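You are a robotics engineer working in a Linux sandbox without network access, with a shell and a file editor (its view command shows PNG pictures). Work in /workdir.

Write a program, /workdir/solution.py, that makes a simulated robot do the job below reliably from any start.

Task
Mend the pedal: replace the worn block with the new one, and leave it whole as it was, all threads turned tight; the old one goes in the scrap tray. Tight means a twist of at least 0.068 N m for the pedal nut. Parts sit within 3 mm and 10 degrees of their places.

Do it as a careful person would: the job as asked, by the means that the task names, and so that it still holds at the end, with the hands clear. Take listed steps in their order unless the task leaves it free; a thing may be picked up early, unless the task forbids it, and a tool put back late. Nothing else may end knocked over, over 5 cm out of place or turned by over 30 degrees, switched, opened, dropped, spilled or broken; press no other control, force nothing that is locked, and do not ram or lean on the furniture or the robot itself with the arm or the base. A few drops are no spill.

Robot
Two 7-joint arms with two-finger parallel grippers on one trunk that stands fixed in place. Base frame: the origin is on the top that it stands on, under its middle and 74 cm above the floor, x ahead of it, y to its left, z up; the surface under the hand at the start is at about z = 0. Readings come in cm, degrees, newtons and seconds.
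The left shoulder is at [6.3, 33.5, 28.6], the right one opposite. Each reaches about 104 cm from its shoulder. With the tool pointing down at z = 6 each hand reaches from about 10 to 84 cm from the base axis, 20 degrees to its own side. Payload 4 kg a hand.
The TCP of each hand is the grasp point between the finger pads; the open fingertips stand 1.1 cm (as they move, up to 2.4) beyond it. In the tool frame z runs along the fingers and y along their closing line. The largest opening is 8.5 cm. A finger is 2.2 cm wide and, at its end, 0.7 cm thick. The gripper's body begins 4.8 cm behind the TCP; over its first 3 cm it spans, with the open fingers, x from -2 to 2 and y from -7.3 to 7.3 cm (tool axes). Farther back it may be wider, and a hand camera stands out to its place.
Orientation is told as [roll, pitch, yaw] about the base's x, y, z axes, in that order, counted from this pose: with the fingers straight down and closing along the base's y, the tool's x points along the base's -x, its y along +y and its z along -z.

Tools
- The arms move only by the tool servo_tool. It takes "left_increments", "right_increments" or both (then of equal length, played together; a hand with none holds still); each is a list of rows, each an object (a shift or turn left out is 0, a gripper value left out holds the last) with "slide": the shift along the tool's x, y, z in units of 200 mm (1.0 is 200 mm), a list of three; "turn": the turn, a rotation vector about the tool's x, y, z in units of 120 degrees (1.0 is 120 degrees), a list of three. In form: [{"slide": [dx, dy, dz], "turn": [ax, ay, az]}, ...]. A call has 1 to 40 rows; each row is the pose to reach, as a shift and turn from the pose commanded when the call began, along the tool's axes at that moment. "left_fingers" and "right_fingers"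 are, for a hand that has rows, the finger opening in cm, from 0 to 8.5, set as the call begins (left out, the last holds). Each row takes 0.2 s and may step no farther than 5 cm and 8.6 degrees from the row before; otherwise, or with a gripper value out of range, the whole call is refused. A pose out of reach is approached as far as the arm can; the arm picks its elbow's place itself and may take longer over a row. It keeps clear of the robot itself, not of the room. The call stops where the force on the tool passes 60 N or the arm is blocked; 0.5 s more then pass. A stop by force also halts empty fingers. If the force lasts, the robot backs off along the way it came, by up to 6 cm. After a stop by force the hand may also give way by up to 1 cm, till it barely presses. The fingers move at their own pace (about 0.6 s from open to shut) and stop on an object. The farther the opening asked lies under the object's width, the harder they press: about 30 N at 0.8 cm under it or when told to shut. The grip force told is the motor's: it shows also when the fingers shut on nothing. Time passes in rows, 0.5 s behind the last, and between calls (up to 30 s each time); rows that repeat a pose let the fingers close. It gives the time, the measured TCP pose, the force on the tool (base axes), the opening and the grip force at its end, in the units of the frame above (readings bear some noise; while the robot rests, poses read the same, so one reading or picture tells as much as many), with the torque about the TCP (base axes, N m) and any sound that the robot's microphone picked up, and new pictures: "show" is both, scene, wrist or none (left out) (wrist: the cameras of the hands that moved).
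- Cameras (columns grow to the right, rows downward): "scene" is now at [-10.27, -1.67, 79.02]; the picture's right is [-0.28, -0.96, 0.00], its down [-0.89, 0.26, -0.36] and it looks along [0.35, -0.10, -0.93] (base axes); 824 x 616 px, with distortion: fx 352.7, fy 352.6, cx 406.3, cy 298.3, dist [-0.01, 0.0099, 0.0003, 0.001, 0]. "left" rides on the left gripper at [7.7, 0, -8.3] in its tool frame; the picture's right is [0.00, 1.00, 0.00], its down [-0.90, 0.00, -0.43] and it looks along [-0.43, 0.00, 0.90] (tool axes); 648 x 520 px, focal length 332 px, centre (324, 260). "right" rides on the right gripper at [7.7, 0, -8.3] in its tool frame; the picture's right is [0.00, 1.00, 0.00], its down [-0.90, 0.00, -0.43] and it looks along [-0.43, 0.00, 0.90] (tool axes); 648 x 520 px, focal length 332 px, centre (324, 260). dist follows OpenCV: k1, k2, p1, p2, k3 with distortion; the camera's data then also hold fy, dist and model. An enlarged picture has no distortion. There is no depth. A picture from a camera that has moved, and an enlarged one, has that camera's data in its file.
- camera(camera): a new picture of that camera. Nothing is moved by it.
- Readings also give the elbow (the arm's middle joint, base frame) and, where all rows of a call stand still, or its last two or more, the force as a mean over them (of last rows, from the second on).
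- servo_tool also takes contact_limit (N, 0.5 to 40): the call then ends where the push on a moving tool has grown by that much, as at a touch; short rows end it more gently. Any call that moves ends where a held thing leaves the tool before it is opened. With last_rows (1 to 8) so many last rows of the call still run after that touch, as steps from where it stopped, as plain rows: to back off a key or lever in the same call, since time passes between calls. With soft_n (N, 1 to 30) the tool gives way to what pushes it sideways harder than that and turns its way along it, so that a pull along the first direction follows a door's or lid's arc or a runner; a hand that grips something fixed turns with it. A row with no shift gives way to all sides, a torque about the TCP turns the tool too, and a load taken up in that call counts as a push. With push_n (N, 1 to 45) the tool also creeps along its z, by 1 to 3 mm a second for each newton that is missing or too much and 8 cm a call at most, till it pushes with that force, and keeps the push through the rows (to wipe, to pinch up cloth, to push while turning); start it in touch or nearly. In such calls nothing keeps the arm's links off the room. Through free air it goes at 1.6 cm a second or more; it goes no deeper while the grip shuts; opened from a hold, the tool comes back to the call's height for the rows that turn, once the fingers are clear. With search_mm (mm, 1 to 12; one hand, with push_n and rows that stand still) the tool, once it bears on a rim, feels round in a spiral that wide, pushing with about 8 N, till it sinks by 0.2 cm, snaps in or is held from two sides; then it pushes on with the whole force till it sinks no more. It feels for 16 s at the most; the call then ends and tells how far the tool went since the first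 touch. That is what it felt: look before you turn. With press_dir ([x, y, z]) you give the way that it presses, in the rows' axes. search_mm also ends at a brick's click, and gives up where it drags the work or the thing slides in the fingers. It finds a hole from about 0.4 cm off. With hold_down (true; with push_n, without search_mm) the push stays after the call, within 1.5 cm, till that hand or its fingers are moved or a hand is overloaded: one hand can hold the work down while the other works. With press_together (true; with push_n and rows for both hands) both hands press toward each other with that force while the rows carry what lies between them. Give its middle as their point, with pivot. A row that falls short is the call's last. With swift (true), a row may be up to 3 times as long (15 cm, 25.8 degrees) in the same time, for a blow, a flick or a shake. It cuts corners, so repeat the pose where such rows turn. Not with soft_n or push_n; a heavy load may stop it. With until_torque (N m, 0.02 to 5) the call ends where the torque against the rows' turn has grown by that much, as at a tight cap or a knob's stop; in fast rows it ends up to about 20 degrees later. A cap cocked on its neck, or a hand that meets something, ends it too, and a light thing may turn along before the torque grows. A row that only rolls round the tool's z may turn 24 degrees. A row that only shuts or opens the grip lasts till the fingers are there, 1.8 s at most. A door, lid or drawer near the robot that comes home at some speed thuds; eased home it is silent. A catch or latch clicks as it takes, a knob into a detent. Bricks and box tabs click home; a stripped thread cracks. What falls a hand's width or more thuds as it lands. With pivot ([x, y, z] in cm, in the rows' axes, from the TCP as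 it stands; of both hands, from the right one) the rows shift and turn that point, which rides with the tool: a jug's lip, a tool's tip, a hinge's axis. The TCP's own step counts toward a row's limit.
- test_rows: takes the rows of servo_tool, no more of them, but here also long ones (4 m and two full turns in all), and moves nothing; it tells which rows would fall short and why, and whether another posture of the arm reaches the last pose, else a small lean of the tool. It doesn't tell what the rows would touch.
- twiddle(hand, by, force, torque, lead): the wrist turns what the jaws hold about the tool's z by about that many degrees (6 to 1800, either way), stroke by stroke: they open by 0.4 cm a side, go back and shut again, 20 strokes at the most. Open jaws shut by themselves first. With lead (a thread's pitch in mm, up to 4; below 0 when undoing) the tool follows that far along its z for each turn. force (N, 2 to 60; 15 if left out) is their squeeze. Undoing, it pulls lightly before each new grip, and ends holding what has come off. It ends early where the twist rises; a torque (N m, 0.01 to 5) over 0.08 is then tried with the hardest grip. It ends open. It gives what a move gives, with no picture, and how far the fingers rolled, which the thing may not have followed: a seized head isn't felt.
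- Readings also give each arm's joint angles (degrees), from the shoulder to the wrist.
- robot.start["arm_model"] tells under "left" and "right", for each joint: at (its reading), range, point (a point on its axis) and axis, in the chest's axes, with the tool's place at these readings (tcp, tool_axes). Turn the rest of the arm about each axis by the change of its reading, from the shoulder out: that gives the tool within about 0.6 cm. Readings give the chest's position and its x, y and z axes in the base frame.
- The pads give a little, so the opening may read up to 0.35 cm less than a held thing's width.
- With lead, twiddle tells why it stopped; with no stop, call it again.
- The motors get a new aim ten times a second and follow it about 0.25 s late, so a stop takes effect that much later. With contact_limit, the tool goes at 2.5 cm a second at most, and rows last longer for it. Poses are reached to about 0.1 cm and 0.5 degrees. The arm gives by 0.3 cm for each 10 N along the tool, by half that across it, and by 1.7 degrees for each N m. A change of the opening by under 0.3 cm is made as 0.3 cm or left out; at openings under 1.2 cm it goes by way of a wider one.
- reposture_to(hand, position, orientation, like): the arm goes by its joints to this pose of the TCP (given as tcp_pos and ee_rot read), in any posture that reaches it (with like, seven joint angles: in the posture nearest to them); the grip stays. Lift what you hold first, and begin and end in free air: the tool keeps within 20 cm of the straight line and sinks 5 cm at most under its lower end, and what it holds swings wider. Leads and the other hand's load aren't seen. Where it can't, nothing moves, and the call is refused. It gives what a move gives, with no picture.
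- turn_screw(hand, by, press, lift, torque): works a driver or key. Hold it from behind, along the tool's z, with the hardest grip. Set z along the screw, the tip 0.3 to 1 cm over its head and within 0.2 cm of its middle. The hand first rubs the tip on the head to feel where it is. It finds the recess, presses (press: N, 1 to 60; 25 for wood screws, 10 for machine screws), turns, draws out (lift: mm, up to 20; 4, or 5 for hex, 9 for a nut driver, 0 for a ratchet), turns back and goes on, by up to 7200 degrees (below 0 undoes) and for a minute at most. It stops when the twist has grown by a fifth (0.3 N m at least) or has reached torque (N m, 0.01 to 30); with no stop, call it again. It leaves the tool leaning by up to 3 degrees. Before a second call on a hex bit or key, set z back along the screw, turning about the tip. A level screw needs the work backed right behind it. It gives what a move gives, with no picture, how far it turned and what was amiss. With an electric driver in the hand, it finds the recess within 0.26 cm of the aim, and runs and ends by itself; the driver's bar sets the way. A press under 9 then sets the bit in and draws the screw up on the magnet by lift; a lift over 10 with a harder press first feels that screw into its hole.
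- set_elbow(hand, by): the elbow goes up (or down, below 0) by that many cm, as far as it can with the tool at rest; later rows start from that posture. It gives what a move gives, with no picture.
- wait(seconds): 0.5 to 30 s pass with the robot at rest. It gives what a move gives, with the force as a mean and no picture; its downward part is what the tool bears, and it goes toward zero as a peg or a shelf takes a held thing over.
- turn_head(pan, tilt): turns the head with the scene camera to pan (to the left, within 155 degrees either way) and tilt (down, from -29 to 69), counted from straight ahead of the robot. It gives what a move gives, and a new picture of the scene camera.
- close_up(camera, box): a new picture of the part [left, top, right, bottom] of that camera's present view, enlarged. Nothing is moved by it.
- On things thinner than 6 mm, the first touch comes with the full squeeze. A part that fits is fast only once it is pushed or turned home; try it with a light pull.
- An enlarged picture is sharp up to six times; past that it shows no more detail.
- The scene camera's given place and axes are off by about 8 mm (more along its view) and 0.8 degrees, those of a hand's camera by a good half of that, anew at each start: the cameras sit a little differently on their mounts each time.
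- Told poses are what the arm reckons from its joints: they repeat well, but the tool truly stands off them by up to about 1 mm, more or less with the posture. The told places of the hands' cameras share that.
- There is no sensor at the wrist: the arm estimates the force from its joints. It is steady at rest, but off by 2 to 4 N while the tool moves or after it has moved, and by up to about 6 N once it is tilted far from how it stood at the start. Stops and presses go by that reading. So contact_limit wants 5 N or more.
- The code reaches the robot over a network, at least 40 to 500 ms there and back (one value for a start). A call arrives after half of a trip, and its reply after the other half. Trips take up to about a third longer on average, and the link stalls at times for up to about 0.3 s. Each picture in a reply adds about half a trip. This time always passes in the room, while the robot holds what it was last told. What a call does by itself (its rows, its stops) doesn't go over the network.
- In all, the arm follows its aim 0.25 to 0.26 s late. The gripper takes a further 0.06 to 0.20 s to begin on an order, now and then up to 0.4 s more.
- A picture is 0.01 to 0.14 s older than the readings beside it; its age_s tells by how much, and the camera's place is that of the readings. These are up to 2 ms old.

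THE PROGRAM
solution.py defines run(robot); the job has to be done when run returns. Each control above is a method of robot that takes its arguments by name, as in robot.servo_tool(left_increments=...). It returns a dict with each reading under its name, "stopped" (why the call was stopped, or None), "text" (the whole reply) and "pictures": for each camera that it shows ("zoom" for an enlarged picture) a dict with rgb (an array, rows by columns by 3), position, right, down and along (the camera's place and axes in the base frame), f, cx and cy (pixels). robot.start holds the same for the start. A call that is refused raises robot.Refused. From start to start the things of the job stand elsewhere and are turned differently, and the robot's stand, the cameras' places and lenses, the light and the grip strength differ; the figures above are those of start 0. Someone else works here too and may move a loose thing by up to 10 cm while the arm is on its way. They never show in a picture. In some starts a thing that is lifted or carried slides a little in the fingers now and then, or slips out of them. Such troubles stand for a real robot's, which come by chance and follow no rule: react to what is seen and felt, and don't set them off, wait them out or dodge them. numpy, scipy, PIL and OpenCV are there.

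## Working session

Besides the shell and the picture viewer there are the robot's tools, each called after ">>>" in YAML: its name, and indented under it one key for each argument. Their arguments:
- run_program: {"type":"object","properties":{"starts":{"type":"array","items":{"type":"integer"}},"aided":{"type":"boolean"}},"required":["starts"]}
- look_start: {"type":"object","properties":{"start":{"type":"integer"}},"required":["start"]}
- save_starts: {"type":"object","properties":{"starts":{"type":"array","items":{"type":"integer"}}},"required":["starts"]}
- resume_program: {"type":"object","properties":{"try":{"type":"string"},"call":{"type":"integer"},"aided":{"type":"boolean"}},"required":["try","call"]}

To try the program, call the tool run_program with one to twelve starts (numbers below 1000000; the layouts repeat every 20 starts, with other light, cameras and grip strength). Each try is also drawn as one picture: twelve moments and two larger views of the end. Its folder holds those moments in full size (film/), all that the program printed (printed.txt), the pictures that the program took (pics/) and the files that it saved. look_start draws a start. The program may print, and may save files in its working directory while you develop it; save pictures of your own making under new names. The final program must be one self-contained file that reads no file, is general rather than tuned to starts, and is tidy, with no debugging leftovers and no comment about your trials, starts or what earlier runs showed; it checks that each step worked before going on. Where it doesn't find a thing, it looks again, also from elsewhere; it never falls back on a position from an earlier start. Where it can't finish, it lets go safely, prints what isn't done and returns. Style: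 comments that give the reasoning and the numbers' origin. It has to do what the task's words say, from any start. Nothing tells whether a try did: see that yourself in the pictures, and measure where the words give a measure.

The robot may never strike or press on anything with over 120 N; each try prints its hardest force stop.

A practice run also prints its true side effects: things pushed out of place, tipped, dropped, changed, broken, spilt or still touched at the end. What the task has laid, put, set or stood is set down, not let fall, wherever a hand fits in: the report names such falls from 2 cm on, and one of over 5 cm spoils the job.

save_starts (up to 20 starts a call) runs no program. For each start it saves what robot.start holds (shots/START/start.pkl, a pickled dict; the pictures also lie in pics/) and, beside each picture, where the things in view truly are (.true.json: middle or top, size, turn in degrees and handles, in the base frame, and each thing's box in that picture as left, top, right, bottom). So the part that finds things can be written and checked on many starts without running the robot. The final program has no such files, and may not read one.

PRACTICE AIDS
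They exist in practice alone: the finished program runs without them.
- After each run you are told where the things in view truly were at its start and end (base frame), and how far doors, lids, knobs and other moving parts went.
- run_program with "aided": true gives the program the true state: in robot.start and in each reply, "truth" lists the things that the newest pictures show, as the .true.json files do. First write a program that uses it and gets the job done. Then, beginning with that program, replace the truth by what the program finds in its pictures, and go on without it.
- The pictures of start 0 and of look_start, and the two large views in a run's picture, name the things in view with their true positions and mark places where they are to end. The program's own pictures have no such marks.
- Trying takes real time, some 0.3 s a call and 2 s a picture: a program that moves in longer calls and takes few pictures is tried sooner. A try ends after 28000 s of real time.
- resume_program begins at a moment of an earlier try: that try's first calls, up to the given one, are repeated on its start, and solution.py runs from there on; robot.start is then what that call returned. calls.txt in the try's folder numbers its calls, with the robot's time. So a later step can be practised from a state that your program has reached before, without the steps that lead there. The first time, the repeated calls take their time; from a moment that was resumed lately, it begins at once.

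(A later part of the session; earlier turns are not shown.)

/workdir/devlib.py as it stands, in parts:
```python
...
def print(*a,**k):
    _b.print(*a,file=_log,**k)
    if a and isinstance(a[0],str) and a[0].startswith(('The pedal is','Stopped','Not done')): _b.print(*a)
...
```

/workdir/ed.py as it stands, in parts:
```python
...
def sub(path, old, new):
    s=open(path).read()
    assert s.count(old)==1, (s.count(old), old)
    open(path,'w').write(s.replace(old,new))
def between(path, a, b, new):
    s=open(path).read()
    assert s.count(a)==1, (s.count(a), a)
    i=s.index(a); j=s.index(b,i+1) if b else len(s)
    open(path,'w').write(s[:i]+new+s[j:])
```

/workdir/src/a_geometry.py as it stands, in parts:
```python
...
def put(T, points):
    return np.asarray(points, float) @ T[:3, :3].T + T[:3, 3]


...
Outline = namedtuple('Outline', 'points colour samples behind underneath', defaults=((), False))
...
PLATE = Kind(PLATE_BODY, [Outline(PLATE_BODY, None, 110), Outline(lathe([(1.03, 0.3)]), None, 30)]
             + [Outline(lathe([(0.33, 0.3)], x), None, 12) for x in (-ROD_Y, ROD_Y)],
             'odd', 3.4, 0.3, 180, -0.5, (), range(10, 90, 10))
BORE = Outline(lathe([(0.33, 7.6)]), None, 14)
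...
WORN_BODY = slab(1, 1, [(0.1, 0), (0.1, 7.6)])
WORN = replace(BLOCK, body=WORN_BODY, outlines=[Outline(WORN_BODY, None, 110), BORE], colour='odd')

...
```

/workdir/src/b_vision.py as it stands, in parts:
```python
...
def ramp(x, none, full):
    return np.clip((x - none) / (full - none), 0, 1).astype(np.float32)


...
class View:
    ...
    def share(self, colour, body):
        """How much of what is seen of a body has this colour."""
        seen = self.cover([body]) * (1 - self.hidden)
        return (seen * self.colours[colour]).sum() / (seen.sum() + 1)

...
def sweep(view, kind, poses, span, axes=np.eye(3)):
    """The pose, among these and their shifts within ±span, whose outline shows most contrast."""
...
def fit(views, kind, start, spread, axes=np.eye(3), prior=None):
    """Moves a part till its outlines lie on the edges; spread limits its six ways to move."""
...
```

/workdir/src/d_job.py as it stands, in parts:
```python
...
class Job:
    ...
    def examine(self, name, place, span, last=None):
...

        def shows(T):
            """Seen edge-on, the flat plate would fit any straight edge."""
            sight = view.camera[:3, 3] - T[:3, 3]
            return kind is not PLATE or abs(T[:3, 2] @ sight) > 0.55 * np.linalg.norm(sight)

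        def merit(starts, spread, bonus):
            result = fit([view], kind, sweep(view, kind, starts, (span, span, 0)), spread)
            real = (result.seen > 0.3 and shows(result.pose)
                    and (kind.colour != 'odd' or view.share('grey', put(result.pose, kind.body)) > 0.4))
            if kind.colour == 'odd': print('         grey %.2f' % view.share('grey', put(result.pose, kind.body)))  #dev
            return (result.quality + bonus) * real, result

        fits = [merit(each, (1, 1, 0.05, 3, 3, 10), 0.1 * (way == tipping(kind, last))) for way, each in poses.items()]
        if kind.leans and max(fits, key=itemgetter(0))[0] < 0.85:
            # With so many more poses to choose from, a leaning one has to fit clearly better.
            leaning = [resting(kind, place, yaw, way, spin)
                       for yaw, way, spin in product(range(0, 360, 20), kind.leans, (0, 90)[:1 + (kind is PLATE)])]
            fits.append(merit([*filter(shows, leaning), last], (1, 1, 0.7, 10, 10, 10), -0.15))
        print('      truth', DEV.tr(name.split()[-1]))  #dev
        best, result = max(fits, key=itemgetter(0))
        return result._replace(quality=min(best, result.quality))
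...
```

```bash
cd /workdir && sed -n 800,1125p src/d_job.py; cat drop_worn.py; cat drop.py; cat build.py; cat rep.sh
```

```text
        hand.move(state + (0, 0, 2.8, 0, 0))
        if hand.feel(state[2] + doubt, pace=0.5, over=state) or not hand.feel(state[2] - doubt - 0.4, over=state):
            hand.rise(2)
            return False
        DEV.say('set down ' + name)  #dev
        kind, T = KINDS[name], hand.pose @ self.in_hand
        self.release()
        self.lying[name] = resting(kind, place, yaw, tipping(kind, T))
        self.used.append((name, place, yaw))
        hand.rise(self.over(kind, T, hand.state) + 1, pace=1)
        self.see(name)
        return True

    def put_aside(self):
        for _ in range(3):
            if self.set_down(*self.spot_aside()):
                return
            self.survey()
        raise Failed(f'the {self.held} could not be put down')

    # ------------------------------------------------------------------------------- on the pedal

    def work_yaw(self):
        """The jaws close across the pedal, where there is room for the fingers."""
        return nearest(heading(self.pedal[:3, 0]) - 90, middle_yaw(self.pedal[:3, 3]), 180)

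    def hover(self, y, opening=None, yaw=None):
        """Brings the hand and its load over a place on the pedal, and looks where that is now."""
        for _ in range(4):
            state = np.array([*self.on_pedal(y, PEDAL_TOP + 1.5), self.work_yaw() if yaw is None else yaw, 0])
            state[2] += max(self.hang(state), tip(0))
            self.travel(state, opening)
            if self.see_pedal():
                return
        raise Failed('the pedal does not stay put')

    def take_off(self, name):
        """Takes a part off its seat; tells whether there was one."""
        kind, hand, (y, foot) = KINDS[name], self.hand, self.seats[name]
        if kind is NUT:
            return self.unscrew(name)
        for _ in range(2):
            self.hover(y, kind.width + 1.2)
            T = resting(kind, self.on_pedal(y, foot), self.work_yaw())
            state = grasp(kind, T, self.work_yaw())[0]
            hand.move(np.array([*state[:2], hand.place[2] - 0.6, *state[3:]]))
            # Anything of another width would be the pedal itself.
            if not hand.feel(state[2], pace=0.5, limit=8, over=state) and self.close_on(name, T, 0.86, 1.1):
                hand.rise(ROD_TOP - foot + 1.5, pace=0.6 if kind.height > 5 else 0.25)
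                DEV.say('lifted ' + name, name.split()[-1], 'body')  #dev
                return True
            hand.grip(kind.width + 1.2)
        return False

    def on_nut(self, y, foot, yaw):
        """The state for gripping the nut at y whose foot is that high: tips just over its foot."""
        return np.array([*self.on_pedal(y, foot + 0.08 + tip(1)), yaw, 0])

    def roll_back(self, state):
        """Lets go of a nut, rolls back, and mends the hand's place if it has crept."""
        hand = self.hand
        rise = state[2] - hand.place[2]
        hand.roll(state[3] - hand.yaw, rise if abs(rise) > 0.1 else 0, NUT_OPENING)
        if np.linalg.norm(hand.place - state[:3]) > 0.12 or abs(hand.yaw - state[3]) > 3:
            DEV.say('   back, off %s' % np.round(hand.state - state, 2))  #dev
            hand.move(state + (0, 0, 0.4, 0, 0))
            hand.move(state)

    def nut_is_free(self):
        """A lift of 0.2 cm pulls with 7 N at a nut that holds; the pedal would tip at 10 N."""
        hand = self.hand
        z, force = hand.place[2], hand.force[2]
        hand.play([((0, 0, -0.2), (0, 0, 0))] * 3)
        print('      pull dz %.2f dF %.1f' % (hand.place[2] - z, hand.force[2] - force))  #dev
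        if hand.place[2] - z > 0.1 and not hand.feel(hand.place[2] + 0.6):
            return True
        hand.play([((0, 0, 0.2), (0, 0, 0))])
        return False

    def unscrew(self, name):
        """Tells whether there was a nut; if so, it ends in the hand."""
        hand, y = self.hand, self.seats[name][0]
        self.hover(y, NUT_OPENING)
        # Any yaw will do: the jaws slide round till they meet the flats.
        state = self.on_nut(y, PLATE_TOP, nearest(heading(self.pedal[:3, 0]), middle_yaw(hand.place) - STROKE / 2, 60))
        hand.move(np.array([*state[:2], hand.place[2], *state[3:]]))
        hand.move(state + (0, 0, 1.8, 0, 0))
        if hand.feel(state[2], pace=0.4, limit=8, over=state):
            return False
        for stroke in range(1, 21):
            hand.roll(STROKE, LEAD, fingers=0)
            if not 0.85 < hand.width < 1.25:
                hand.grip(NUT_OPENING)
                return False
            # The rod stands 0.7 over the plate: the first four turns cannot free a nut that was home.
            if stroke * LEAD > 0.4 or name not in self.seated:
                on_rod = resting(NUT, self.on_pedal(y, min(PLATE_TOP + stroke * LEAD, ROD_TOP)), hand.yaw)
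                in_hand = np.linalg.inv(hand.pose) @ on_rod
                if self.nut_is_free():
                    DEV.say('   undone in %d' % stroke, 'nut')  #dev
                    self.hold(name, hand.pose @ in_hand)
                    hand.rise(1.5, pace=0.5)
                    return True
            state[2] += LEAD * (stroke * LEAD < 0.65)
            self.roll_back(state)
        raise Failed(f'the {name} does not come off')

    def offer(self, yaw=None, shift=(0, 0)):
        """Holds the part just over its rod or axle, and gives the height at which the two would
        meet; or None, if the part has slid in the fingers."""
        hand, y = self.hand, self.seats[self.held][0]
        self.hover(y, yaw=yaw)
        if not self.see_held():
            return None
        if yaw is None:
            yaw = self.work_yaw() - np.degrees(np.arctan2(-self.in_hand[1, 0], -self.in_hand[0, 0]))
        aim = self.state_for(self.on_pedal(y, ROD_TOP) + (*shift, 0), yaw, upright_tilt(self.in_hand))
        aim[2] = self.on_pedal(y, ROD_TOP)[2] + self.in_hand[2, 3]
        hand.move(aim + (0, 0, 1.0, 0, 0))
        hand.move(aim + (0, 0, 0.4, 0, 0))
        return aim[2]

    def slide_on(self):
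        """Puts the held part on its seat and lets go; tells whether it went home."""
        hand, name, kind = self.hand, self.held, KINDS[self.held]
        top = self.offer()
        if top is None:
            return False
        # The long block may slide in the fingers on its way down, but nothing can stop it half way.
        home, leeway = top - ROD_TOP + self.seats[name][1], 0.7 if kind is BLOCK else 0.3
        hand.heard = ''
        hand.feel(home - 0.5)
        DEV.say('lowered %s: over home %.2f' % (name, hand.place[2] - home), name.split()[-1], 'body')  #dev
        for _ in range(2):
            if hand.place[2] - home > leeway:
                # The holes have little play, and rubber doesn't slide down a chamfer by itself.
                # Once the part is on the rod, feeling round would only drag the pedal.
                search = {'search_mm': 4} if top - hand.place[2] < 1 else {}
                hand.play([((0, 0, 0), (0, 0, 0))] * 2, push_n=6 if search else 10, press_dir=hand.down(), **search)
                DEV.say('searched %s: over home %.2f' % (name, hand.place[2] - home), name.split()[-1], 'body')  #dev
                hand.feel(home - 0.5)
        DEV.say('seated %s: over home %.2f' % (name, hand.place[2] - home), name.split()[-1], 'body')  #dev
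        if abs(hand.place[2] - home) > leeway:
            hand.rise(top + 1.5 - hand.place[2], pace=0.4)
            return False
        self.release()
        self.seated.add(name)
        hand.rise(3, pace=1)
        if kind is CAP:
            # It snaps in at 12 to 14 N.  Held by its sides it would slide in the fingers first.
            self.touch_top(0, PEDAL_TOP, limit=18)
            return 'snap' in hand.heard
        return True

    def start_thread(self):
        """Turns the held nut on its rod under a light push; tells whether it has caught."""
        hand, first = self.hand, 270
        for shift in ((0, 0), (0.15, 0), (-0.15, 0), (0, 0.15), (0, -0.15)):
            top = self.offer(middle_yaw(self.pedal[:3, 3]) + first / 2, shift)
            if top is None:
                break
            hand.feel(top - 0.6)
            DEV.say('   offered nut, sunk %.2f' % (top - hand.place[2]), 'nut')  #dev
            hand.roll(-first, push_n=4, pivot=[float(v) for v in self.in_hand[:3, 3]])
            DEV.say('   started, sunk %.2f' % (top - hand.place[2]), 'nut')  #dev
            if not self.nut_is_free():
                return True
        return False

    def run_down(self, y):
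        """Turns a nut on till its flats prise the jaws apart; tells whether they did."""
        hand = self.hand
        for stroke in range(1, 21):
            yaw = nearest(hand.yaw, middle_yaw(hand.place) + STROKE / 2, 60)
            self.roll_back(self.on_nut(y, PLATE_TOP + 0.05, yaw))
            # It takes 6.5 turns in all.  Near the end, short steps keep the jaws from jumping a corner.
            steps = 1 if stroke < 9 else 9
            for step in range(steps):
                hand.roll(-STROKE / steps, -LEAD / steps, fingers=None if step else 0.5)
                if not 0.85 < hand.width < PRISED:
                    DEV.say('   tighten %d/%d twist %.2f grip %.0f' % (stroke, step, hand.twist, hand.reply['right_gripper_force']), 'nut', 'body')  #dev
                    return hand.width >= PRISED
        return False

    def tighten(self, y, twist):
        """Turns a seated nut on with the hardest grip; tells whether the wrist measured this twist."""
        hand = self.hand
        # Prised jaws have slid 11 to 31 degrees round the nut, so this brings them back to its flats.
        self.roll_back(self.on_nut(y, PLATE_TOP + 0.05, hand.yaw + 20))
        hand.read(self.robot.twiddle(hand='right', by=120, torque=twist, lead=10 * PITCH))
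        DEV.say('   TWIDDLE %s %s' % (twist, [l[:44] for l in hand.reply['text'].split('\n') if l.startswith(('fingers', 'strokes', 'stopped', 'heard'))]), 'nut', 'body')  #dev
        return 'rose to the torque' in (hand.reply['stopped'] or '')

    def screw_on(self):
        """Screws the held nut down; tells whether it is seated and tight."""
        hand, name, y = self.hand, self.held, self.seats[self.held][0]
        if not self.start_thread():
            return False
        self.hold_nothing()
        self.seated.add(name)
        tight = self.run_down(y) and any(self.tighten(y, twist) for twist in TWISTS)
        hand.grip(NUT_OPENING)
        hand.rise(2.5, pace=1)
        # A nut that has jammed on a crossed thread stands higher.
        if tight and abs(self.touch_top(y, PLATE_TOP + NUT.height)) < 0.2:
            return True
        self.seated.discard(name)
        self.unscrew(name)
        return False

    # ----------------------------------------------------------------------------------- in order

    def back_off(self):
        """Lifts the hand clear of whatever it was doing."""
        hand = self.hand
        if not self.held and hand.width < 4:
            hand.grip(hand.width + 0.8)
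        hand.feel(max(hand.place[2] + 1, self.pedal[2, 3] + PEDAL_TOP + 2 + self.hang(hand.state)), pace=0.5, limit=10)

    def persist(self, step, name):
        """Repeats a step till it tells that it has worked; a part that slips away is looked for."""
        failures = 0
        for _ in range(12):
            try:
                if failures:
                    self.back_off()
                if step(name):
                    return
            except Dropped:
                DEV.say('DROPPED ' + name)  #dev
                self.fallen.add(self.held)
                self.hold_nothing()
                self.hand.rest()
            except (Failed, self.robot.Refused):
                DEV.trouble()  #dev
                failures += 1
                if failures == 3:
                    raise
        raise Failed(f'the {name} cannot be got to its place')

    def in_tray(self, name):
        return within(self.lying['tray'], TRAY_INSIDE, put(self.lying[name], KINDS[name].body)).all()

    def strip(self, name):
        self.survey()
        self.pick_up(name)
        self.put_aside()
        return True

    def scrap(self, name):
        self.survey()
        # If it has fallen, even into the tray, there is one attempt to take it up and set it down.
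        if name in self.fallen:
            self.fallen.remove(name)
        elif name not in (self.held, *self.seated) and (self.see(name) or self.search(name)) and self.in_tray(name):
            return True
        self.pick_up(name)
        place, yaw = self.spot_in_tray()
        self.travel(self.putting_state(place + (0, 0, 10), yaw))
        return self.see('tray') and self.set_down(*self.spot_in_tray()) and name in self.lying and self.in_tray(name)

    def refit(self, name):
        self.pick_up(name)
        if self.see_held() and (self.screw_on() if KINDS[name] is NUT else self.slide_on()):
            return True
        # Whatever was amiss, a fresh grip from the board is the cure.
        if self.held:
            self.put_aside()
        return False

    def inspect(self):
        """A last look at the pedal: brass and red have to show where the nuts and the cap belong."""
        self.hover(0, 8.5)
        view = self.look(put(self.pedal, FRAME_BODY[FRAME_BODY[:, 2] > PLATE_TOP] * (1.3, 1.2, 1)))
        for name in ('first nut', 'second nut', 'cap'):
            kind = KINDS[name]
            crown = lathe([(share * kind.width, 0.8 * kind.height) for share in (0.1, 0.2, 0.3)])
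            pixels = view.project(crown + self.on_pedal(*self.seats[name]))
            if sample(view.colours[kind.colour], pixels[None]).mean() < 0.3:
                raise Failed(f'the {name} is not seen on its seat')

    def do(self):
        self.spot_pedal()
        self.park_left_hand()
        if not any(self.calibrate() for _ in range(3)):
            raise Failed('the pedal could not be measured')
        while self.to_do:
            step, name = self.to_do[0]
            self.persist(step, name)
            del self.to_do[0]
        self.inspect()
        self.persist(self.scrap, 'worn block')      # it has to be there still
        self.overview()

    def give_up(self):
        """Sets down what is held, if need be just where the hand is, and lifts the hand clear."""
        hand = self.hand
        with suppress(Failed, self.robot.Refused):
            self.back_off()
            if self.held:
                self.put_aside()
        with suppress(Failed, self.robot.Refused):
            if self.held:
                hand.feel(self.hang(hand.state) - 0.5, pace=0.3)
                self.release()
        self.hold_nothing()
        self.back_off()


def run(robot):
    job = Job(robot)
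    try:
        job.do()
        print('The pedal is mended.')
    except Exception as failure:            # whatever it was, the hand has to end empty and clear
        DEV.trouble()  #dev
        print(f'Stopped: {failure}.')
        print('Not done:', *[f'{step.__name__} the {name},' for step, name in job.to_do], 'the last check.')
        if job.pedal is not None:
            with suppress(Failed, robot.Refused):
                job.give_up()
    DEV.end()  #dev
def run(robot):
    job = Job(robot); hand = job.hand; name = 'worn block'
    job.spot_pedal(); job.park_left_hand(); job.calibrate()
    rng = np.random.default_rng(int(abs(robot.start['right_tcp_pos'][0]) * 100) + SEED)
    try:
        for each in ('cap', 'first nut', 'second nut', 'end plate'): job.persist(job.strip, each)
        for trial in range(COUNT):
            job.survey(); job.persist(lambda name: job.pick_up(name) or True, name)
            place, yaw = job.spot_in_tray()
            seat = job.on_pedal(job.seats[name][0], PEDAL_TOP + 0.8)
            share = rng.choice([0, 0.15, 0.4, 0.7, 1.0, 1.0])
            state = np.array([*(seat[:2] + share * (place - seat)[:2] + rng.normal(0, 0.3, 2)), seat[2], job.work_yaw() + share * (yaw - job.work_yaw()), 0])
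            state[2] += job.hang(state) + 1.2 * (share > 0) - (rng.uniform(0, 6) if share == 1 else 0)
            try:
                job.travel(state)
                way = (place - seat) * (1, 1, 0); way *= rng.choice([0, 3, 3]) / np.linalg.norm(way) * (share < 1)
                job.hold_nothing()
                hand.play(hand.rows_for([state + (*(way * k), 0, 0) for k in (0.5, 1, 2, 2)]), KINDS[name].width + 0.5)
            except Dropped: job.hold_nothing()
            job.fallen.add(name); hand.rest(); hand.rest()
            DEV.got(robot.camera(camera='scene'))
            print('INJECT %d share %.2f ->' % (trial, share), DEV.tr('worn'), '| pedal', job.pedal[:2, 3].round(1))
            job.persist(job.scrap, name)
            print('INJECT scrapped', DEV.tr('worn', 'new', 'tray'), round(hand.reply['clock']))
        job.overview()
        print('The pedal is fine')
    except (Failed, robot.Refused) as failure:
        DEV.trouble(); print('Stopped', failure); DEV.fail()
def run(robot):
    job = Job(robot); hand = job.hand
    job.spot_pedal(); job.park_left_hand(); job.calibrate()
    rng = np.random.default_rng(int(abs(robot.start['right_tcp_pos'][0]) * 100) + SEED)
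    def regain(name):
        if not job.held: job.pick_up(name)
        if job.see_held(): return True
        job.put_aside(); return False
    try:
        for name in STRIP: job.persist(job.strip, name)
        job.survey()
        for trial, name in enumerate(TRIALS):
            job.persist(regain, name)
            DEV.say('REGAINED %s %s' % (name, DEV.held_truth()))
            # somewhere between the pedal and the place where it would be put
            place, yaw = job.spot_in_tray() if name == 'worn block' else job.spot_aside()
            seat = job.on_pedal(job.seats[name][0], PEDAL_TOP + 1.5)
            share = rng.choice([0, 0.15, 0.4, 0.7, 1.0])
            state = np.array([*(seat[:2] + share * (place - seat)[:2] + rng.normal(0, 0.7, 2)), seat[2], job.work_yaw() + share * (yaw - job.work_yaw()), 0])
            state[2] += job.hang(state) - (rng.uniform(0, 10) if share == 1 else 0)
            job.travel(state)
            way = (place - seat) * (1, 1, 0); way *= rng.choice([0, 3, 3]) / np.linalg.norm(way) * (share < 1)
            job.hold_nothing()
            hand.play(hand.rows_for([state + (*(way * k), 0, 0) for k in (0.5, 1, 2, 2)]), KINDS[name].width + 0.5)
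            hand.rest(); hand.rest()
            DEV.got(robot.camera(camera='scene'))
            print('INJECT %d %s share %.2f from %s ->' % (trial, name, share, state.round(1)), DEV.tr(name.split()[-1]), '| pedal', job.pedal[:2, 3].round(1))
        job.persist(regain, name)
        DEV.say('REGAINED %s %s' % (name, DEV.held_truth()))
        job.put_aside(); job.overview()
        print('The pedal is fine')
    except (Failed, robot.Refused) as failure:
        DEV.trouble(); print('Stopped', failure); DEV.fail()
import sys,glob
final=len(sys.argv)>1 and sys.argv[1]=='final'
src=''.join(open(f).read() for f in sorted(glob.glob('src/*.py')))
out=[]
for l in src.split('\n'):
    if l.endswith('#dev'):
        if not final: out.append(l)
    elif l.endswith('#final'):
        if final: out.append(l[:-6].rstrip())
    else: out.append(l)
s='\n'.join(out)
if not final: s+='\n'+open('devlib.py').read()
if len(sys.argv)>2: s+='\n'+open(sys.argv[2]).read()
compile(s,'solution.py','exec')
open('solution.py','w').write(s)
print('built',len(out),'lines')
#!/bin/bash
# notable lines of a run
for d in runs/$1_start*; do echo "== $d: $(grep -c 'fit#' $d/log.txt) fits; $(tail -1 $d/calls.txt)"; grep -E 'SLID|DROPPED|STOP|SHORT|unreachable|searched|TROUBLE|Stopped|Not done|mended|Error|untangled|DRAG|INJECT' $d/log.txt | cut -c1-${2:-170} | head -${3:-25}; done
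```

```bash
cd /workdir && diff src_v5/b_vision.py src/b_vision.py; diff src_v5/a_geometry.py src/a_geometry.py; cat off.py; cat devlib.py | head -120; ls runs | tail -20
```

```text
48,49c48,50
<             'rubber': ramp(abs(rg) + abs(gb), 0.42, 0.2) * ramp(self.light - level, -0.1, -0.5)}
<         # Steel and faded rubber have no colour of their own: they only differ from what is round them.
---
>             'rubber': ramp(abs(rg) + abs(gb), 0.42, 0.2) * ramp(self.light - level, -0.1, -0.5),
>             'grey': ramp(abs(rg) + abs(gb), 0.56, 0.44) * ramp(rg + gb, -0.2, -0.05)}
>         # Steel and faded rubber are grey, but so is the table: they also differ from what is round them.
52c53,54
<         self.colours['odd'] = ramp(abs(change[..., 0] - change[..., 2]) + 0.3 * abs(change.mean(2)), 0.1, 0.35)
---
>         change = abs(change[..., 0] - change[..., 2]) + 0.3 * abs(change.mean(2))
>         self.colours['odd'] = self.colours['grey'] * ramp(change, 0.1, 0.35)
69a72,76
> 
>     def share(self, colour, body):
>         """How much of what is seen of a body has this colour."""
>         seen = self.cover([body]) * (1 - self.hidden)
>         return (seen * self.colours[colour]).sum() / (seen.sum() + 1)
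144a145,146
> BASE_SIDES = ([box([x], (-5, 5), (0, BASE_TOP)) for x in (-4, 4)]
>               + [box((-4, 4), [y], (0, BASE_TOP)) for y in (-5, 5)])
import pickle,sys,glob,json,time
exec(''.join(open(f).read() for f in ('src/a_geometry.py','src/b_vision.py','src/c_hand.py','src/d_job.py','devlib.py')).replace("DEV.reply(reply)","pass").split('import builtins as _b')[0])
DEV.save=False;DEV.quiet=True
np.set_printoptions(precision=2,suppress=True,linewidth=200)
def load(f):
    d=pickle.load(open(f,'rb'));pic=dict(d['pic'],rgb=cv2.imdecode(d['jpg'],1))
    v=View(pic,d['mount'],d['cast'])
    v.hidden=v.cover([put(d['tool'],box(*r)) for r in finger_boxes(d['w'])])
    d['T']={t['name']:t for t in d['truth'] if 'centre' in t}
    return v,d
def show(v,kind,T,f='v/o.png'): cv2.imwrite(f,DEV.overlay(v,kind,T)[...,::-1])
import numpy as np, cv2, pickle
class _Dev:
    def __init__(s): s.n=0; s.job=None; s.save=True; s.truth={}; s.quiet=False
    def name(s,kind):
        for k,v in s.g.items():
            if v is kind: return k
        return 'kind'
    def overlay(s,view,kind,T):
        put=s.g['put']
        im=view.rgb.astype(np.uint8).copy()
        im[view.hidden>0.5]=(im[view.hidden>0.5]*0.75+[0,0,50]).astype(np.uint8)
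        for o in kind.outlines:
            cv2.polylines(im,[cv2.convexHull((view.project(put(T,o.points))*16).astype(np.int32))],True,(0,255,0),1,cv2.LINE_AA,4)
        e=view.edges(kind,T,3);e=e[e[:,6]>0]
        px=view.project(put(T,e[:,:3]))-view.misses(e,T)[:,None]*e[:,3:5]
        for g in px: cv2.circle(im,tuple((g*16).astype(int)),18,(255,0,255),-1,cv2.LINE_AA,4)
        return im
    def fit(s,views,kind,r):
        if s.quiet: return
        s.n+=1;T=r.pose
        tilt=np.degrees(np.arccos(np.clip(T[2,2],-1,1)))
        print('      fit#%d %s q %.2f seen %.2f at %s yaw %.1f tilt %.1f'%(s.n,s.name(kind),r.quality,r.seen,np.round(T[:3,3],2),np.degrees(np.arctan2(T[1,0],T[0,0])),tilt))
        if s.save:
            cv2.imwrite('f%03d_%s.jpg'%(s.n,s.name(kind)),s.overlay(views[-1],kind,T)[...,::-1],[1,80])
    def reply(s,rep):
        for t in rep.get('truth') or []:
            if t['name'] in('ped scrap',):continue
            s.truth.setdefault(t['name'],{})
        s.last=rep.get('truth') or getattr(s,'last',[])
    def tr(s,*names):
        return ' | '.join('%s %s y%d t%d'%(t['name'],t['centre'],t['yaw'],t['tilt']) for t in getattr(s,'last',[]) if 'centre' in t and any(n in t['name'] for n in names))
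    def say(s,tag,*names):
        h=s.job.hand;r=h.reply
        print('[%6.1f] %s: p %s yaw %.1f tilt %.1f w %.2f F %s el %s  %s'%(r['clock'],tag,np.round(h.place,2),h.yaw,h.tilt,h.width,np.round(h.force,1),r['right_elbow'],s.tr(*names)))
DEV=_Dev();DEV.g=globals()
def _got(s,rep): s.reply(rep); return rep
def _keep(s,pic):
    s.k=getattr(s,'k',0)+1;j=s.job
    pickle.dump(dict(pic={k:v for k,v in pic.items() if k!='rgb'},jpg=cv2.imencode('.png',pic['rgb'])[1],tool=j.hand.pose,w=j.hand.width,mount=j.mount.copy(),cast=j.cast,pedal=j.pedal.copy(),held=j.held,in_hand=j.in_hand,lying=dict(j.lying),truth=getattr(s,'last',[]),fit=s.n+1),open('k%03d_f%03d.pkl'%(s.k,s.n+1),'wb'))
def _rel(s,tool,T):
    L=np.linalg.inv(tool)@T;R=L[:3,:3]@np.diag([-1,1,-1.])
    return '%s rot %s'%(np.round(L[:3,3],2),np.round(Rotation.from_matrix(R).as_euler('ZYX',degrees=True)[::-1],1))
def _bare(s,view,pixels,marks):
    im=s.g['sample'](view.rgb,pixels).astype(np.uint8);im2=im.copy();im2[marks]=im2[marks]//2+np.uint8([100,0,100])
    s.b=getattr(s,'b',0)+1;cv2.imwrite('bare%d.png'%s.b,cv2.resize(np.vstack([im,im2])[...,::-1],None,fx=2,fy=2))
def _fail(s):
    import traceback;print(traceback.format_exc()[-900:])
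    s.reply(s.job.robot.camera(camera='scene'));print(s.tr(''))
_Dev.got=_got;_Dev.keep=_keep;_Dev.rel=_rel;_Dev.bare=_bare;_Dev.fail=_fail

def _reply(s,rep):
    new=rep.get('truth') or []
    if not new: return
    s.last=new;j=s.job
    seen=s.__dict__.setdefault('seen',{});cnt={}
    for t in new:
        if 'centre' not in t: continue
        c=np.array(t['centre']);n=t['name']
        if n=='pedal nut' or (j and j.held and j.held.split()[-1] in n and n!='rubber block'): seen.pop(n,None);continue
        if n in seen and np.linalg.norm(seen[n]-c)>1.0 and 'clock' in rep: print('   MOVED %s %s -> %s y%d t%d at %.1f tcp %s'%(n,seen[n],c,t['yaw'],t['tilt'],rep['clock'],rep.get('right_tcp_pos')))
        seen[n]=c
    if j and j.held and 'right_tcp_pos' in rep:
        key={'cap':'pedal cap'}.get(j.held,'pedal nut' if 'nut' in j.held else j.held)
        c=[t for t in new if t['name']==key]
        if c:
            t=min(c,key=lambda t:np.linalg.norm(np.array(t['centre'])-j.hand.place))
            L=s.g['put'](np.linalg.inv(j.hand.pose),t['centre'])
            if getattr(s,'grip',(None,))[0]==j.held and (np.linalg.norm(L-s.grip[1])>0.3 or abs(t['tilt']-s.grip[2])>2.5 and abs(j.hand.tilt)<2):
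                print('   SLID %s %s t%d -> %s t%d at %.1f (held %.1f s)'%(j.held,np.round(s.grip[1],2),s.grip[2],np.round(L,2),t['tilt'],rep['clock'],rep['clock']-s.t0))
            if getattr(s,'grip',(None,))[0]!=j.held: s.t0=rep['clock']
            s.grip=(j.held,L,t['tilt'])
    elif j and not j.held: s.grip=(None,)
_Dev.reply=_reply
def _fail(s):
    import traceback;print(traceback.format_exc()[-500:])
    s.job.robot.wait(seconds=2);s.reply(s.job.robot.camera(camera='scene'));print(s.tr('block','plate','nut','cap'))
    s.end()
_Dev.fail=_fail

def _end(s): print(' '*3000+'.')
def _held_truth(s):
    j=s.job;key={'cap':'pedal cap'}.get(j.held,'pedal nut' if 'nut' in j.held else j.held)
    c=[t for t in getattr(s,'last',[]) if t['name']==key]
    if not c: return ''
    t=min(c,key=lambda t:np.linalg.norm(np.array(t['centre'])-j.hand.place))
    L=s.g['put'](np.linalg.inv(j.hand.pose),t['centre']);L[2]+=s.g['KINDS'][j.held].height/2
    return '%s foot~%s t%d (hand tilt %.0f)'%(key,np.round(L,2),t['tilt'],j.hand.tilt)
_Dev.end=_end;_Dev.held_truth=_held_truth;_Dev.before=lambda s,hand,rows,options:None

def _trouble(s):
    import traceback;t=traceback.format_exc().split('\n');print('   TROUBLE',' <- '.join(l.split(' in ')[-1] for l in t[::-1] if l.strip().startswith('File')),t[-2])
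_Dev.trouble=_trouble
import builtins as _b
_log=open('log.txt','w',buffering=1)
def print(*a,**k):
    _b.print(*a,file=_log,**k)
    if a and isinstance(a[0],str) and a[0].startswith(('The pedal is','Stopped','Not done')): _b.print(*a)
_Dev.end=lambda s:None
039_start27
039_start28
039_start29
040_start14
040_start4
040_start9
041_start14
041_start9
042_start14
042_start4
042_start6
042_start9
043_start19
043_start2
043_start5
043_start7
044_start11
044_start13
044_start16
044_start8
```

```bash
cd /workdir && cat > /tmp/e.py <<'EOF'
from ed import *
sub(B,"""        change = abs(change[..., 0] - change[..., 2]) + 0.3 * abs(change.mean(2))
        self.colours['odd'] = self.colours['grey'] * ramp(change, 0.1, 0.35)
""","""        self.colours['odd'] = ramp(abs(change[..., 0] - change[..., 2]) + 0.3 * abs(change.mean(2)), 0.1, 0.35)
        self.colours['faded'] = self.colours['grey'] * self.colours['odd']
""")
sub(B,"        # Steel and faded rubber are grey, but so is the table: they also differ from what is round them.\n",
"        # Steel mirrors any colour, and faded rubber is as grey as the table: both differ from what is round them.\n")
sub(A,"outlines=[Outline(WORN_BODY, None, 110), BORE], colour='odd')","outlines=[Outline(WORN_BODY, None, 110), BORE], colour='faded')")
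between(D,"        def shows(T):","        fits = [merit(each",'''        def shows(T):
            """Seen edge-on, the flat plate would fit any straight edge."""
            sight = view.camera[:3, 3] - T[:3, 3]
            return kind is not PLATE or abs(T[:3, 2] @ sight) > 0.55 * np.linalg.norm(sight)

        def merit(starts, spread, bonus):
            result = fit([view], kind, sweep(view, kind, starts, (span, span, 0)), spread)
            # The worn block's outline is a plain box, which many other edges suggest.
            hollow = kind is WORN and view.share('grey', put(result.pose, kind.body)) < 0.5
            if kind is WORN: print('         grey %.2f' % view.share('grey', put(result.pose, kind.body)))  #dev
            return (result.quality + bonus) * (result.seen > 0.3 and shows(result.pose) and not hollow), result

''')
EOF
cat ed.py; python3 /tmp/e.py && grep -n "def shows" -A16 src/d_job.py && (echo "SEED=0; COUNT=4"; cat drop_worn.py) > /tmp/x.py && python3 build.py dev /tmp/x.py
```

```text
A,B,C,D='src/a_geometry.py','src/b_vision.py','src/c_hand.py','src/d_job.py'
def sub(path, old, new):
    s=open(path).read()
    assert s.count(old)==1, (s.count(old), old)
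    open(path,'w').write(s.replace(old,new))
def between(path, a, b, new):
    s=open(path).read()
    assert s.count(a)==1, (s.count(a), a)
    i=s.index(a); j=s.index(b,i+1) if b else len(s)
    open(path,'w').write(s[:i]+new+s[j:])
372:        def shows(T):
373-            """Seen edge-on, the flat plate would fit any straight edge."""
374-            sight = view.camera[:3, 3] - T[:3, 3]
375-            return kind is not PLATE or abs(T[:3, 2] @ sight) > 0.55 * np.linalg.norm(sight)
376-
377-        def merit(starts, spread, bonus):
378-            result = fit([view], kind, sweep(view, kind, starts, (span, span, 0)), spread)
379-            # The worn block's outline is a plain box, which many other edges suggest.
380-            hollow = kind is WORN and view.share('grey', put(result.pose, kind.body)) < 0.5
381-            if kind is WORN: print('         grey %.2f' % view.share('grey', put(result.pose, kind.body)))  #dev
382-            return (result.quality + bonus) * (result.seen > 0.3 and shows(result.pose) and not hollow), result
383-
384-        fits = [merit(each, (1, 1, 0.05, 3, 3, 10), 0.1 * (way == tipping(kind, last))) for way, each in poses.items()]
385-        if kind.leans and max(fits, key=itemgetter(0))[0] < 0.85:
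386-            # With so many more poses to choose from, a leaning one has to fit clearly better.
387-            leaning = [resting(kind, place, yaw, way, spin)
388-                       for yaw, way, spin in product(range(0, 360, 20), kind.leans, (0, 90)[:1 + (kind is PLATE)])]
built 1731 lines
```

>>> run_program:
  starts: [8,11,13,16]
  aided: true

```text
start 8: the program ran to its end; ended at 1412 s after 827 calls; force stops 0; side effects: ped worn was dropped, not set down; picture: runs/045_start8/film.png
truly, at the start (base frame, cm): rubber block middle [33.5, 6.3, 9.4], turned -90.0 degrees; new block middle [38.7, 19.0, 4.7], turned 76.0 degrees; end plate middle [33.5, 3.0, 13.3], turned -90.0 degrees; pedal nut middle [33.5, 6.3, 14.0], turned -90.0 degrees; pedal nut middle [33.5, -0.3, 14.0], turned -90.0 degrees; pedal cap middle [33.5, 3.0, 14.2], turned -90.0 degrees; worn block middle [33.5, -0.3, 9.4], turned -90.0 degrees; ped scrap top [33.0, -13.5, 1.3], turned -90.0 degrees; scrap tray middle [33.0, -13.5, 2.3], turned -90.0 degrees; pedal body middle [33.5, 3.0, 7.5], turned -90.0 degrees; pedal leaflet middle [56.0, 8.9, 13.3], turned -94.0 degrees; pedal board middle [33.0, 3.0, 0.8], turned -90.0 degrees
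truly, at the end (base frame, cm): rubber block middle [33.5, 6.3, 9.4], turned -90.0 degrees; new block middle [38.7, 19.0, 4.7], turned 76.0 degrees; end plate middle [27.9, 14.1, 1.1], turned -60.0 degrees; pedal nut middle [26.9, 29.0, 0.6], turned 60.0 degrees; pedal nut middle [33.0, 30.0, 0.6], turned 30.0 degrees; pedal cap middle [27.9, 23.0, 1.6], turned -90.0 degrees; worn block middle [32.7, -15.2, 2.5], turned 90.0 degrees; ped scrap top [34.0, -17.5, 1.3], turned -88.0 degrees; pedal leaflet middle [56.0, 8.9, 13.3], turned -94.0 degrees; pedal body middle [33.5, 3.0, 7.5], turned -90.0 degrees; pedal board middle [33.0, 3.0, 0.8], turned -90.0 degrees; scrap tray middle [34.0, -17.5, 2.3], turned -88.0 degrees
The pedal is fine

start 11: the program ran to its end; ended at 625 s after 317 calls; force stops 3, the hardest at 86 N; side effects: ped worn is still touched; ped worn was dropped, not set down; picture: runs/045_start11/film.png
truly, at the start (base frame, cm): rubber block middle [23.5, 11.3, 9.4], turned -90.0 degrees; new block middle [31.2, 17.9, 4.7], turned 37.0 degrees; end plate middle [23.5, 8.0, 13.3], turned -90.0 degrees; pedal nut middle [23.5, 11.3, 14.0], turned -90.0 degrees; pedal nut middle [23.5, 4.7, 14.0], turned -90.0 degrees; pedal cap middle [23.5, 8.0, 14.2], turned -90.0 degrees; worn block middle [23.5, 4.7, 9.4], turned -90.0 degrees; ped scrap top [23.0, -8.5, 1.3], turned -90.0 degrees; pedal leaflet middle [51.1, 3.3, 13.3], turned -86.0 degrees; scrap tray middle [23.0, -8.5, 2.3], turned -90.0 degrees; pedal body middle [23.5, 8.0, 7.5], turned -90.0 degrees; pedal board middle [23.0, 8.0, 0.8], turned -90.0 degrees
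truly, at the end (base frame, cm): rubber block middle [23.5, 11.4, 9.4], turned -90.0 degrees; new block middle [31.2, 17.9, 4.7], turned 37.0 degrees; end plate middle [17.9, 18.9, 1.1], turned -60.0 degrees; pedal nut middle [28.8, 25.0, 1.5], turned 180.0 degrees; pedal nut middle [29.0, 29.0, 1.5], turned -180.0 degrees; pedal cap middle [22.9, 27.0, 1.6], turned -120.0 degrees; worn block middle [22.8, 0.1, 5.8], turned -11.0 degrees; ped scrap top [22.9, -8.4, 1.3], turned -90.0 degrees; pedal body middle [23.5, 8.1, 7.5], turned -90.0 degrees; scrap tray middle [22.9, -8.4, 2.3], turned -90.0 degrees; pedal board middle [23.0, 8.0, 0.8], turned -90.0 degrees; pedal leaflet middle [51.1, 3.3, 13.3], turned -86.0 degrees
Stopped the arm did not get where it was sent

start 13: the program ran to its end; ended at 626 s after 544 calls; force stops 0; side effects: ped worn was dropped, not set down; picture: runs/045_start13/film.png
truly, at the start (base frame, cm): rubber block middle [28.5, 11.3, 9.4], turned -90.0 degrees; new block middle [36.4, 25.0, 4.7], turned -55.0 degrees; end plate middle [28.5, 8.0, 13.3], turned -90.0 degrees; pedal nut middle [28.5, 11.3, 14.0], turned -90.0 degrees; pedal nut middle [28.5, 4.7, 14.0], turned -90.0 degrees; pedal cap middle [28.5, 8.0, 14.2], turned -90.0 degrees; worn block middle [28.5, 4.7, 9.4], turned -90.0 degrees; ped scrap top [28.0, -8.5, 1.3], turned -90.0 degrees; pedal leaflet middle [51.1, 2.9, 13.3], turned -92.0 degrees; scrap tray middle [28.0, -8.5, 2.3], turned -90.0 degrees; pedal body middle [28.5, 8.0, 7.5], turned -90.0 degrees; pedal board middle [28.0, 8.0, 0.8], turned -90.0 degrees
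truly, at the end (base frame, cm): rubber block middle [28.5, 11.4, 9.4], turned -90.0 degrees; new block middle [21.0, 1.0, 4.7], turned 90.0 degrees; end plate middle [23.0, 22.0, 1.1], turned -60.0 degrees; pedal nut middle [30.0, -18.0, 0.6], turned 0.0 degrees; pedal nut middle [29.0, 26.9, 1.5], turned 30.0 degrees; pedal cap middle [24.0, 27.8, 1.6], turned -90.0 degrees; worn block middle [28.4, -12.5, 4.4], turned -90.0 degrees; ped scrap top [28.0, -8.5, 1.3], turned -90.0 degrees; pedal leaflet middle [51.1, 2.9, 13.3], turned -92.0 degrees; pedal body middle [28.5, 8.1, 7.5], turned -90.0 degrees; pedal board middle [28.0, 8.0, 0.8], turned -90.0 degrees; scrap tray middle [28.0, -8.5, 2.3], turned -90.0 degrees
Stopped there is no room to grasp the worn block

start 16: the program ran to its end; ended at 1036 s after 549 calls; force stops 0; side effects: ped worn was dropped, not set down; picture: runs/045_start16/film.png
truly, at the start (base frame, cm): rubber block middle [23.5, 1.3, 9.4], turned -90.0 degrees; new block middle [30.7, -4.2, 4.7], turned 109.0 degrees; end plate middle [23.5, -2.0, 13.3], turned -90.0 degrees; pedal nut middle [23.5, 1.3, 14.0], turned -90.0 degrees; pedal nut middle [23.5, -5.3, 14.0], turned -90.0 degrees; pedal cap middle [23.5, -2.0, 14.2], turned -90.0 degrees; worn block middle [23.5, -5.3, 9.4], turned -90.0 degrees; ped scrap top [23.0, -18.5, 1.3], turned -90.0 degrees; pedal leaflet middle [48.2, -5.8, 13.3], turned -90.0 degrees; pedal body middle [23.5, -2.0, 7.5], turned -90.0 degrees; scrap tray middle [23.0, -18.5, 2.3], turned -90.0 degrees; pedal board middle [23.0, -2.0, 0.8], turned -90.0 degrees
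truly, at the end (base frame, cm): rubber block middle [23.6, 1.4, 9.4], turned -90.0 degrees; new block middle [30.8, -4.2, 4.7], turned 109.0 degrees; end plate middle [18.0, 13.1, 1.1], turned -61.0 degrees; pedal cap middle [29.1, 10.1, 1.6], turned 180.0 degrees; worn block middle [23.4, -16.4, 2.5], turned 88.0 degrees; ped scrap top [23.4, -19.4, 1.3], turned -91.0 degrees; scrap tray middle [23.4, -19.4, 2.3], turned -91.0 degrees; pedal body middle [23.6, -1.9, 7.5], turned -90.0 degrees; pedal board middle [23.1, -2.0, 0.8], turned -90.0 degrees; pedal leaflet middle [48.2, -5.8, 13.3], turned -90.0 degrees
Stopped the worn block could not be picked up
```

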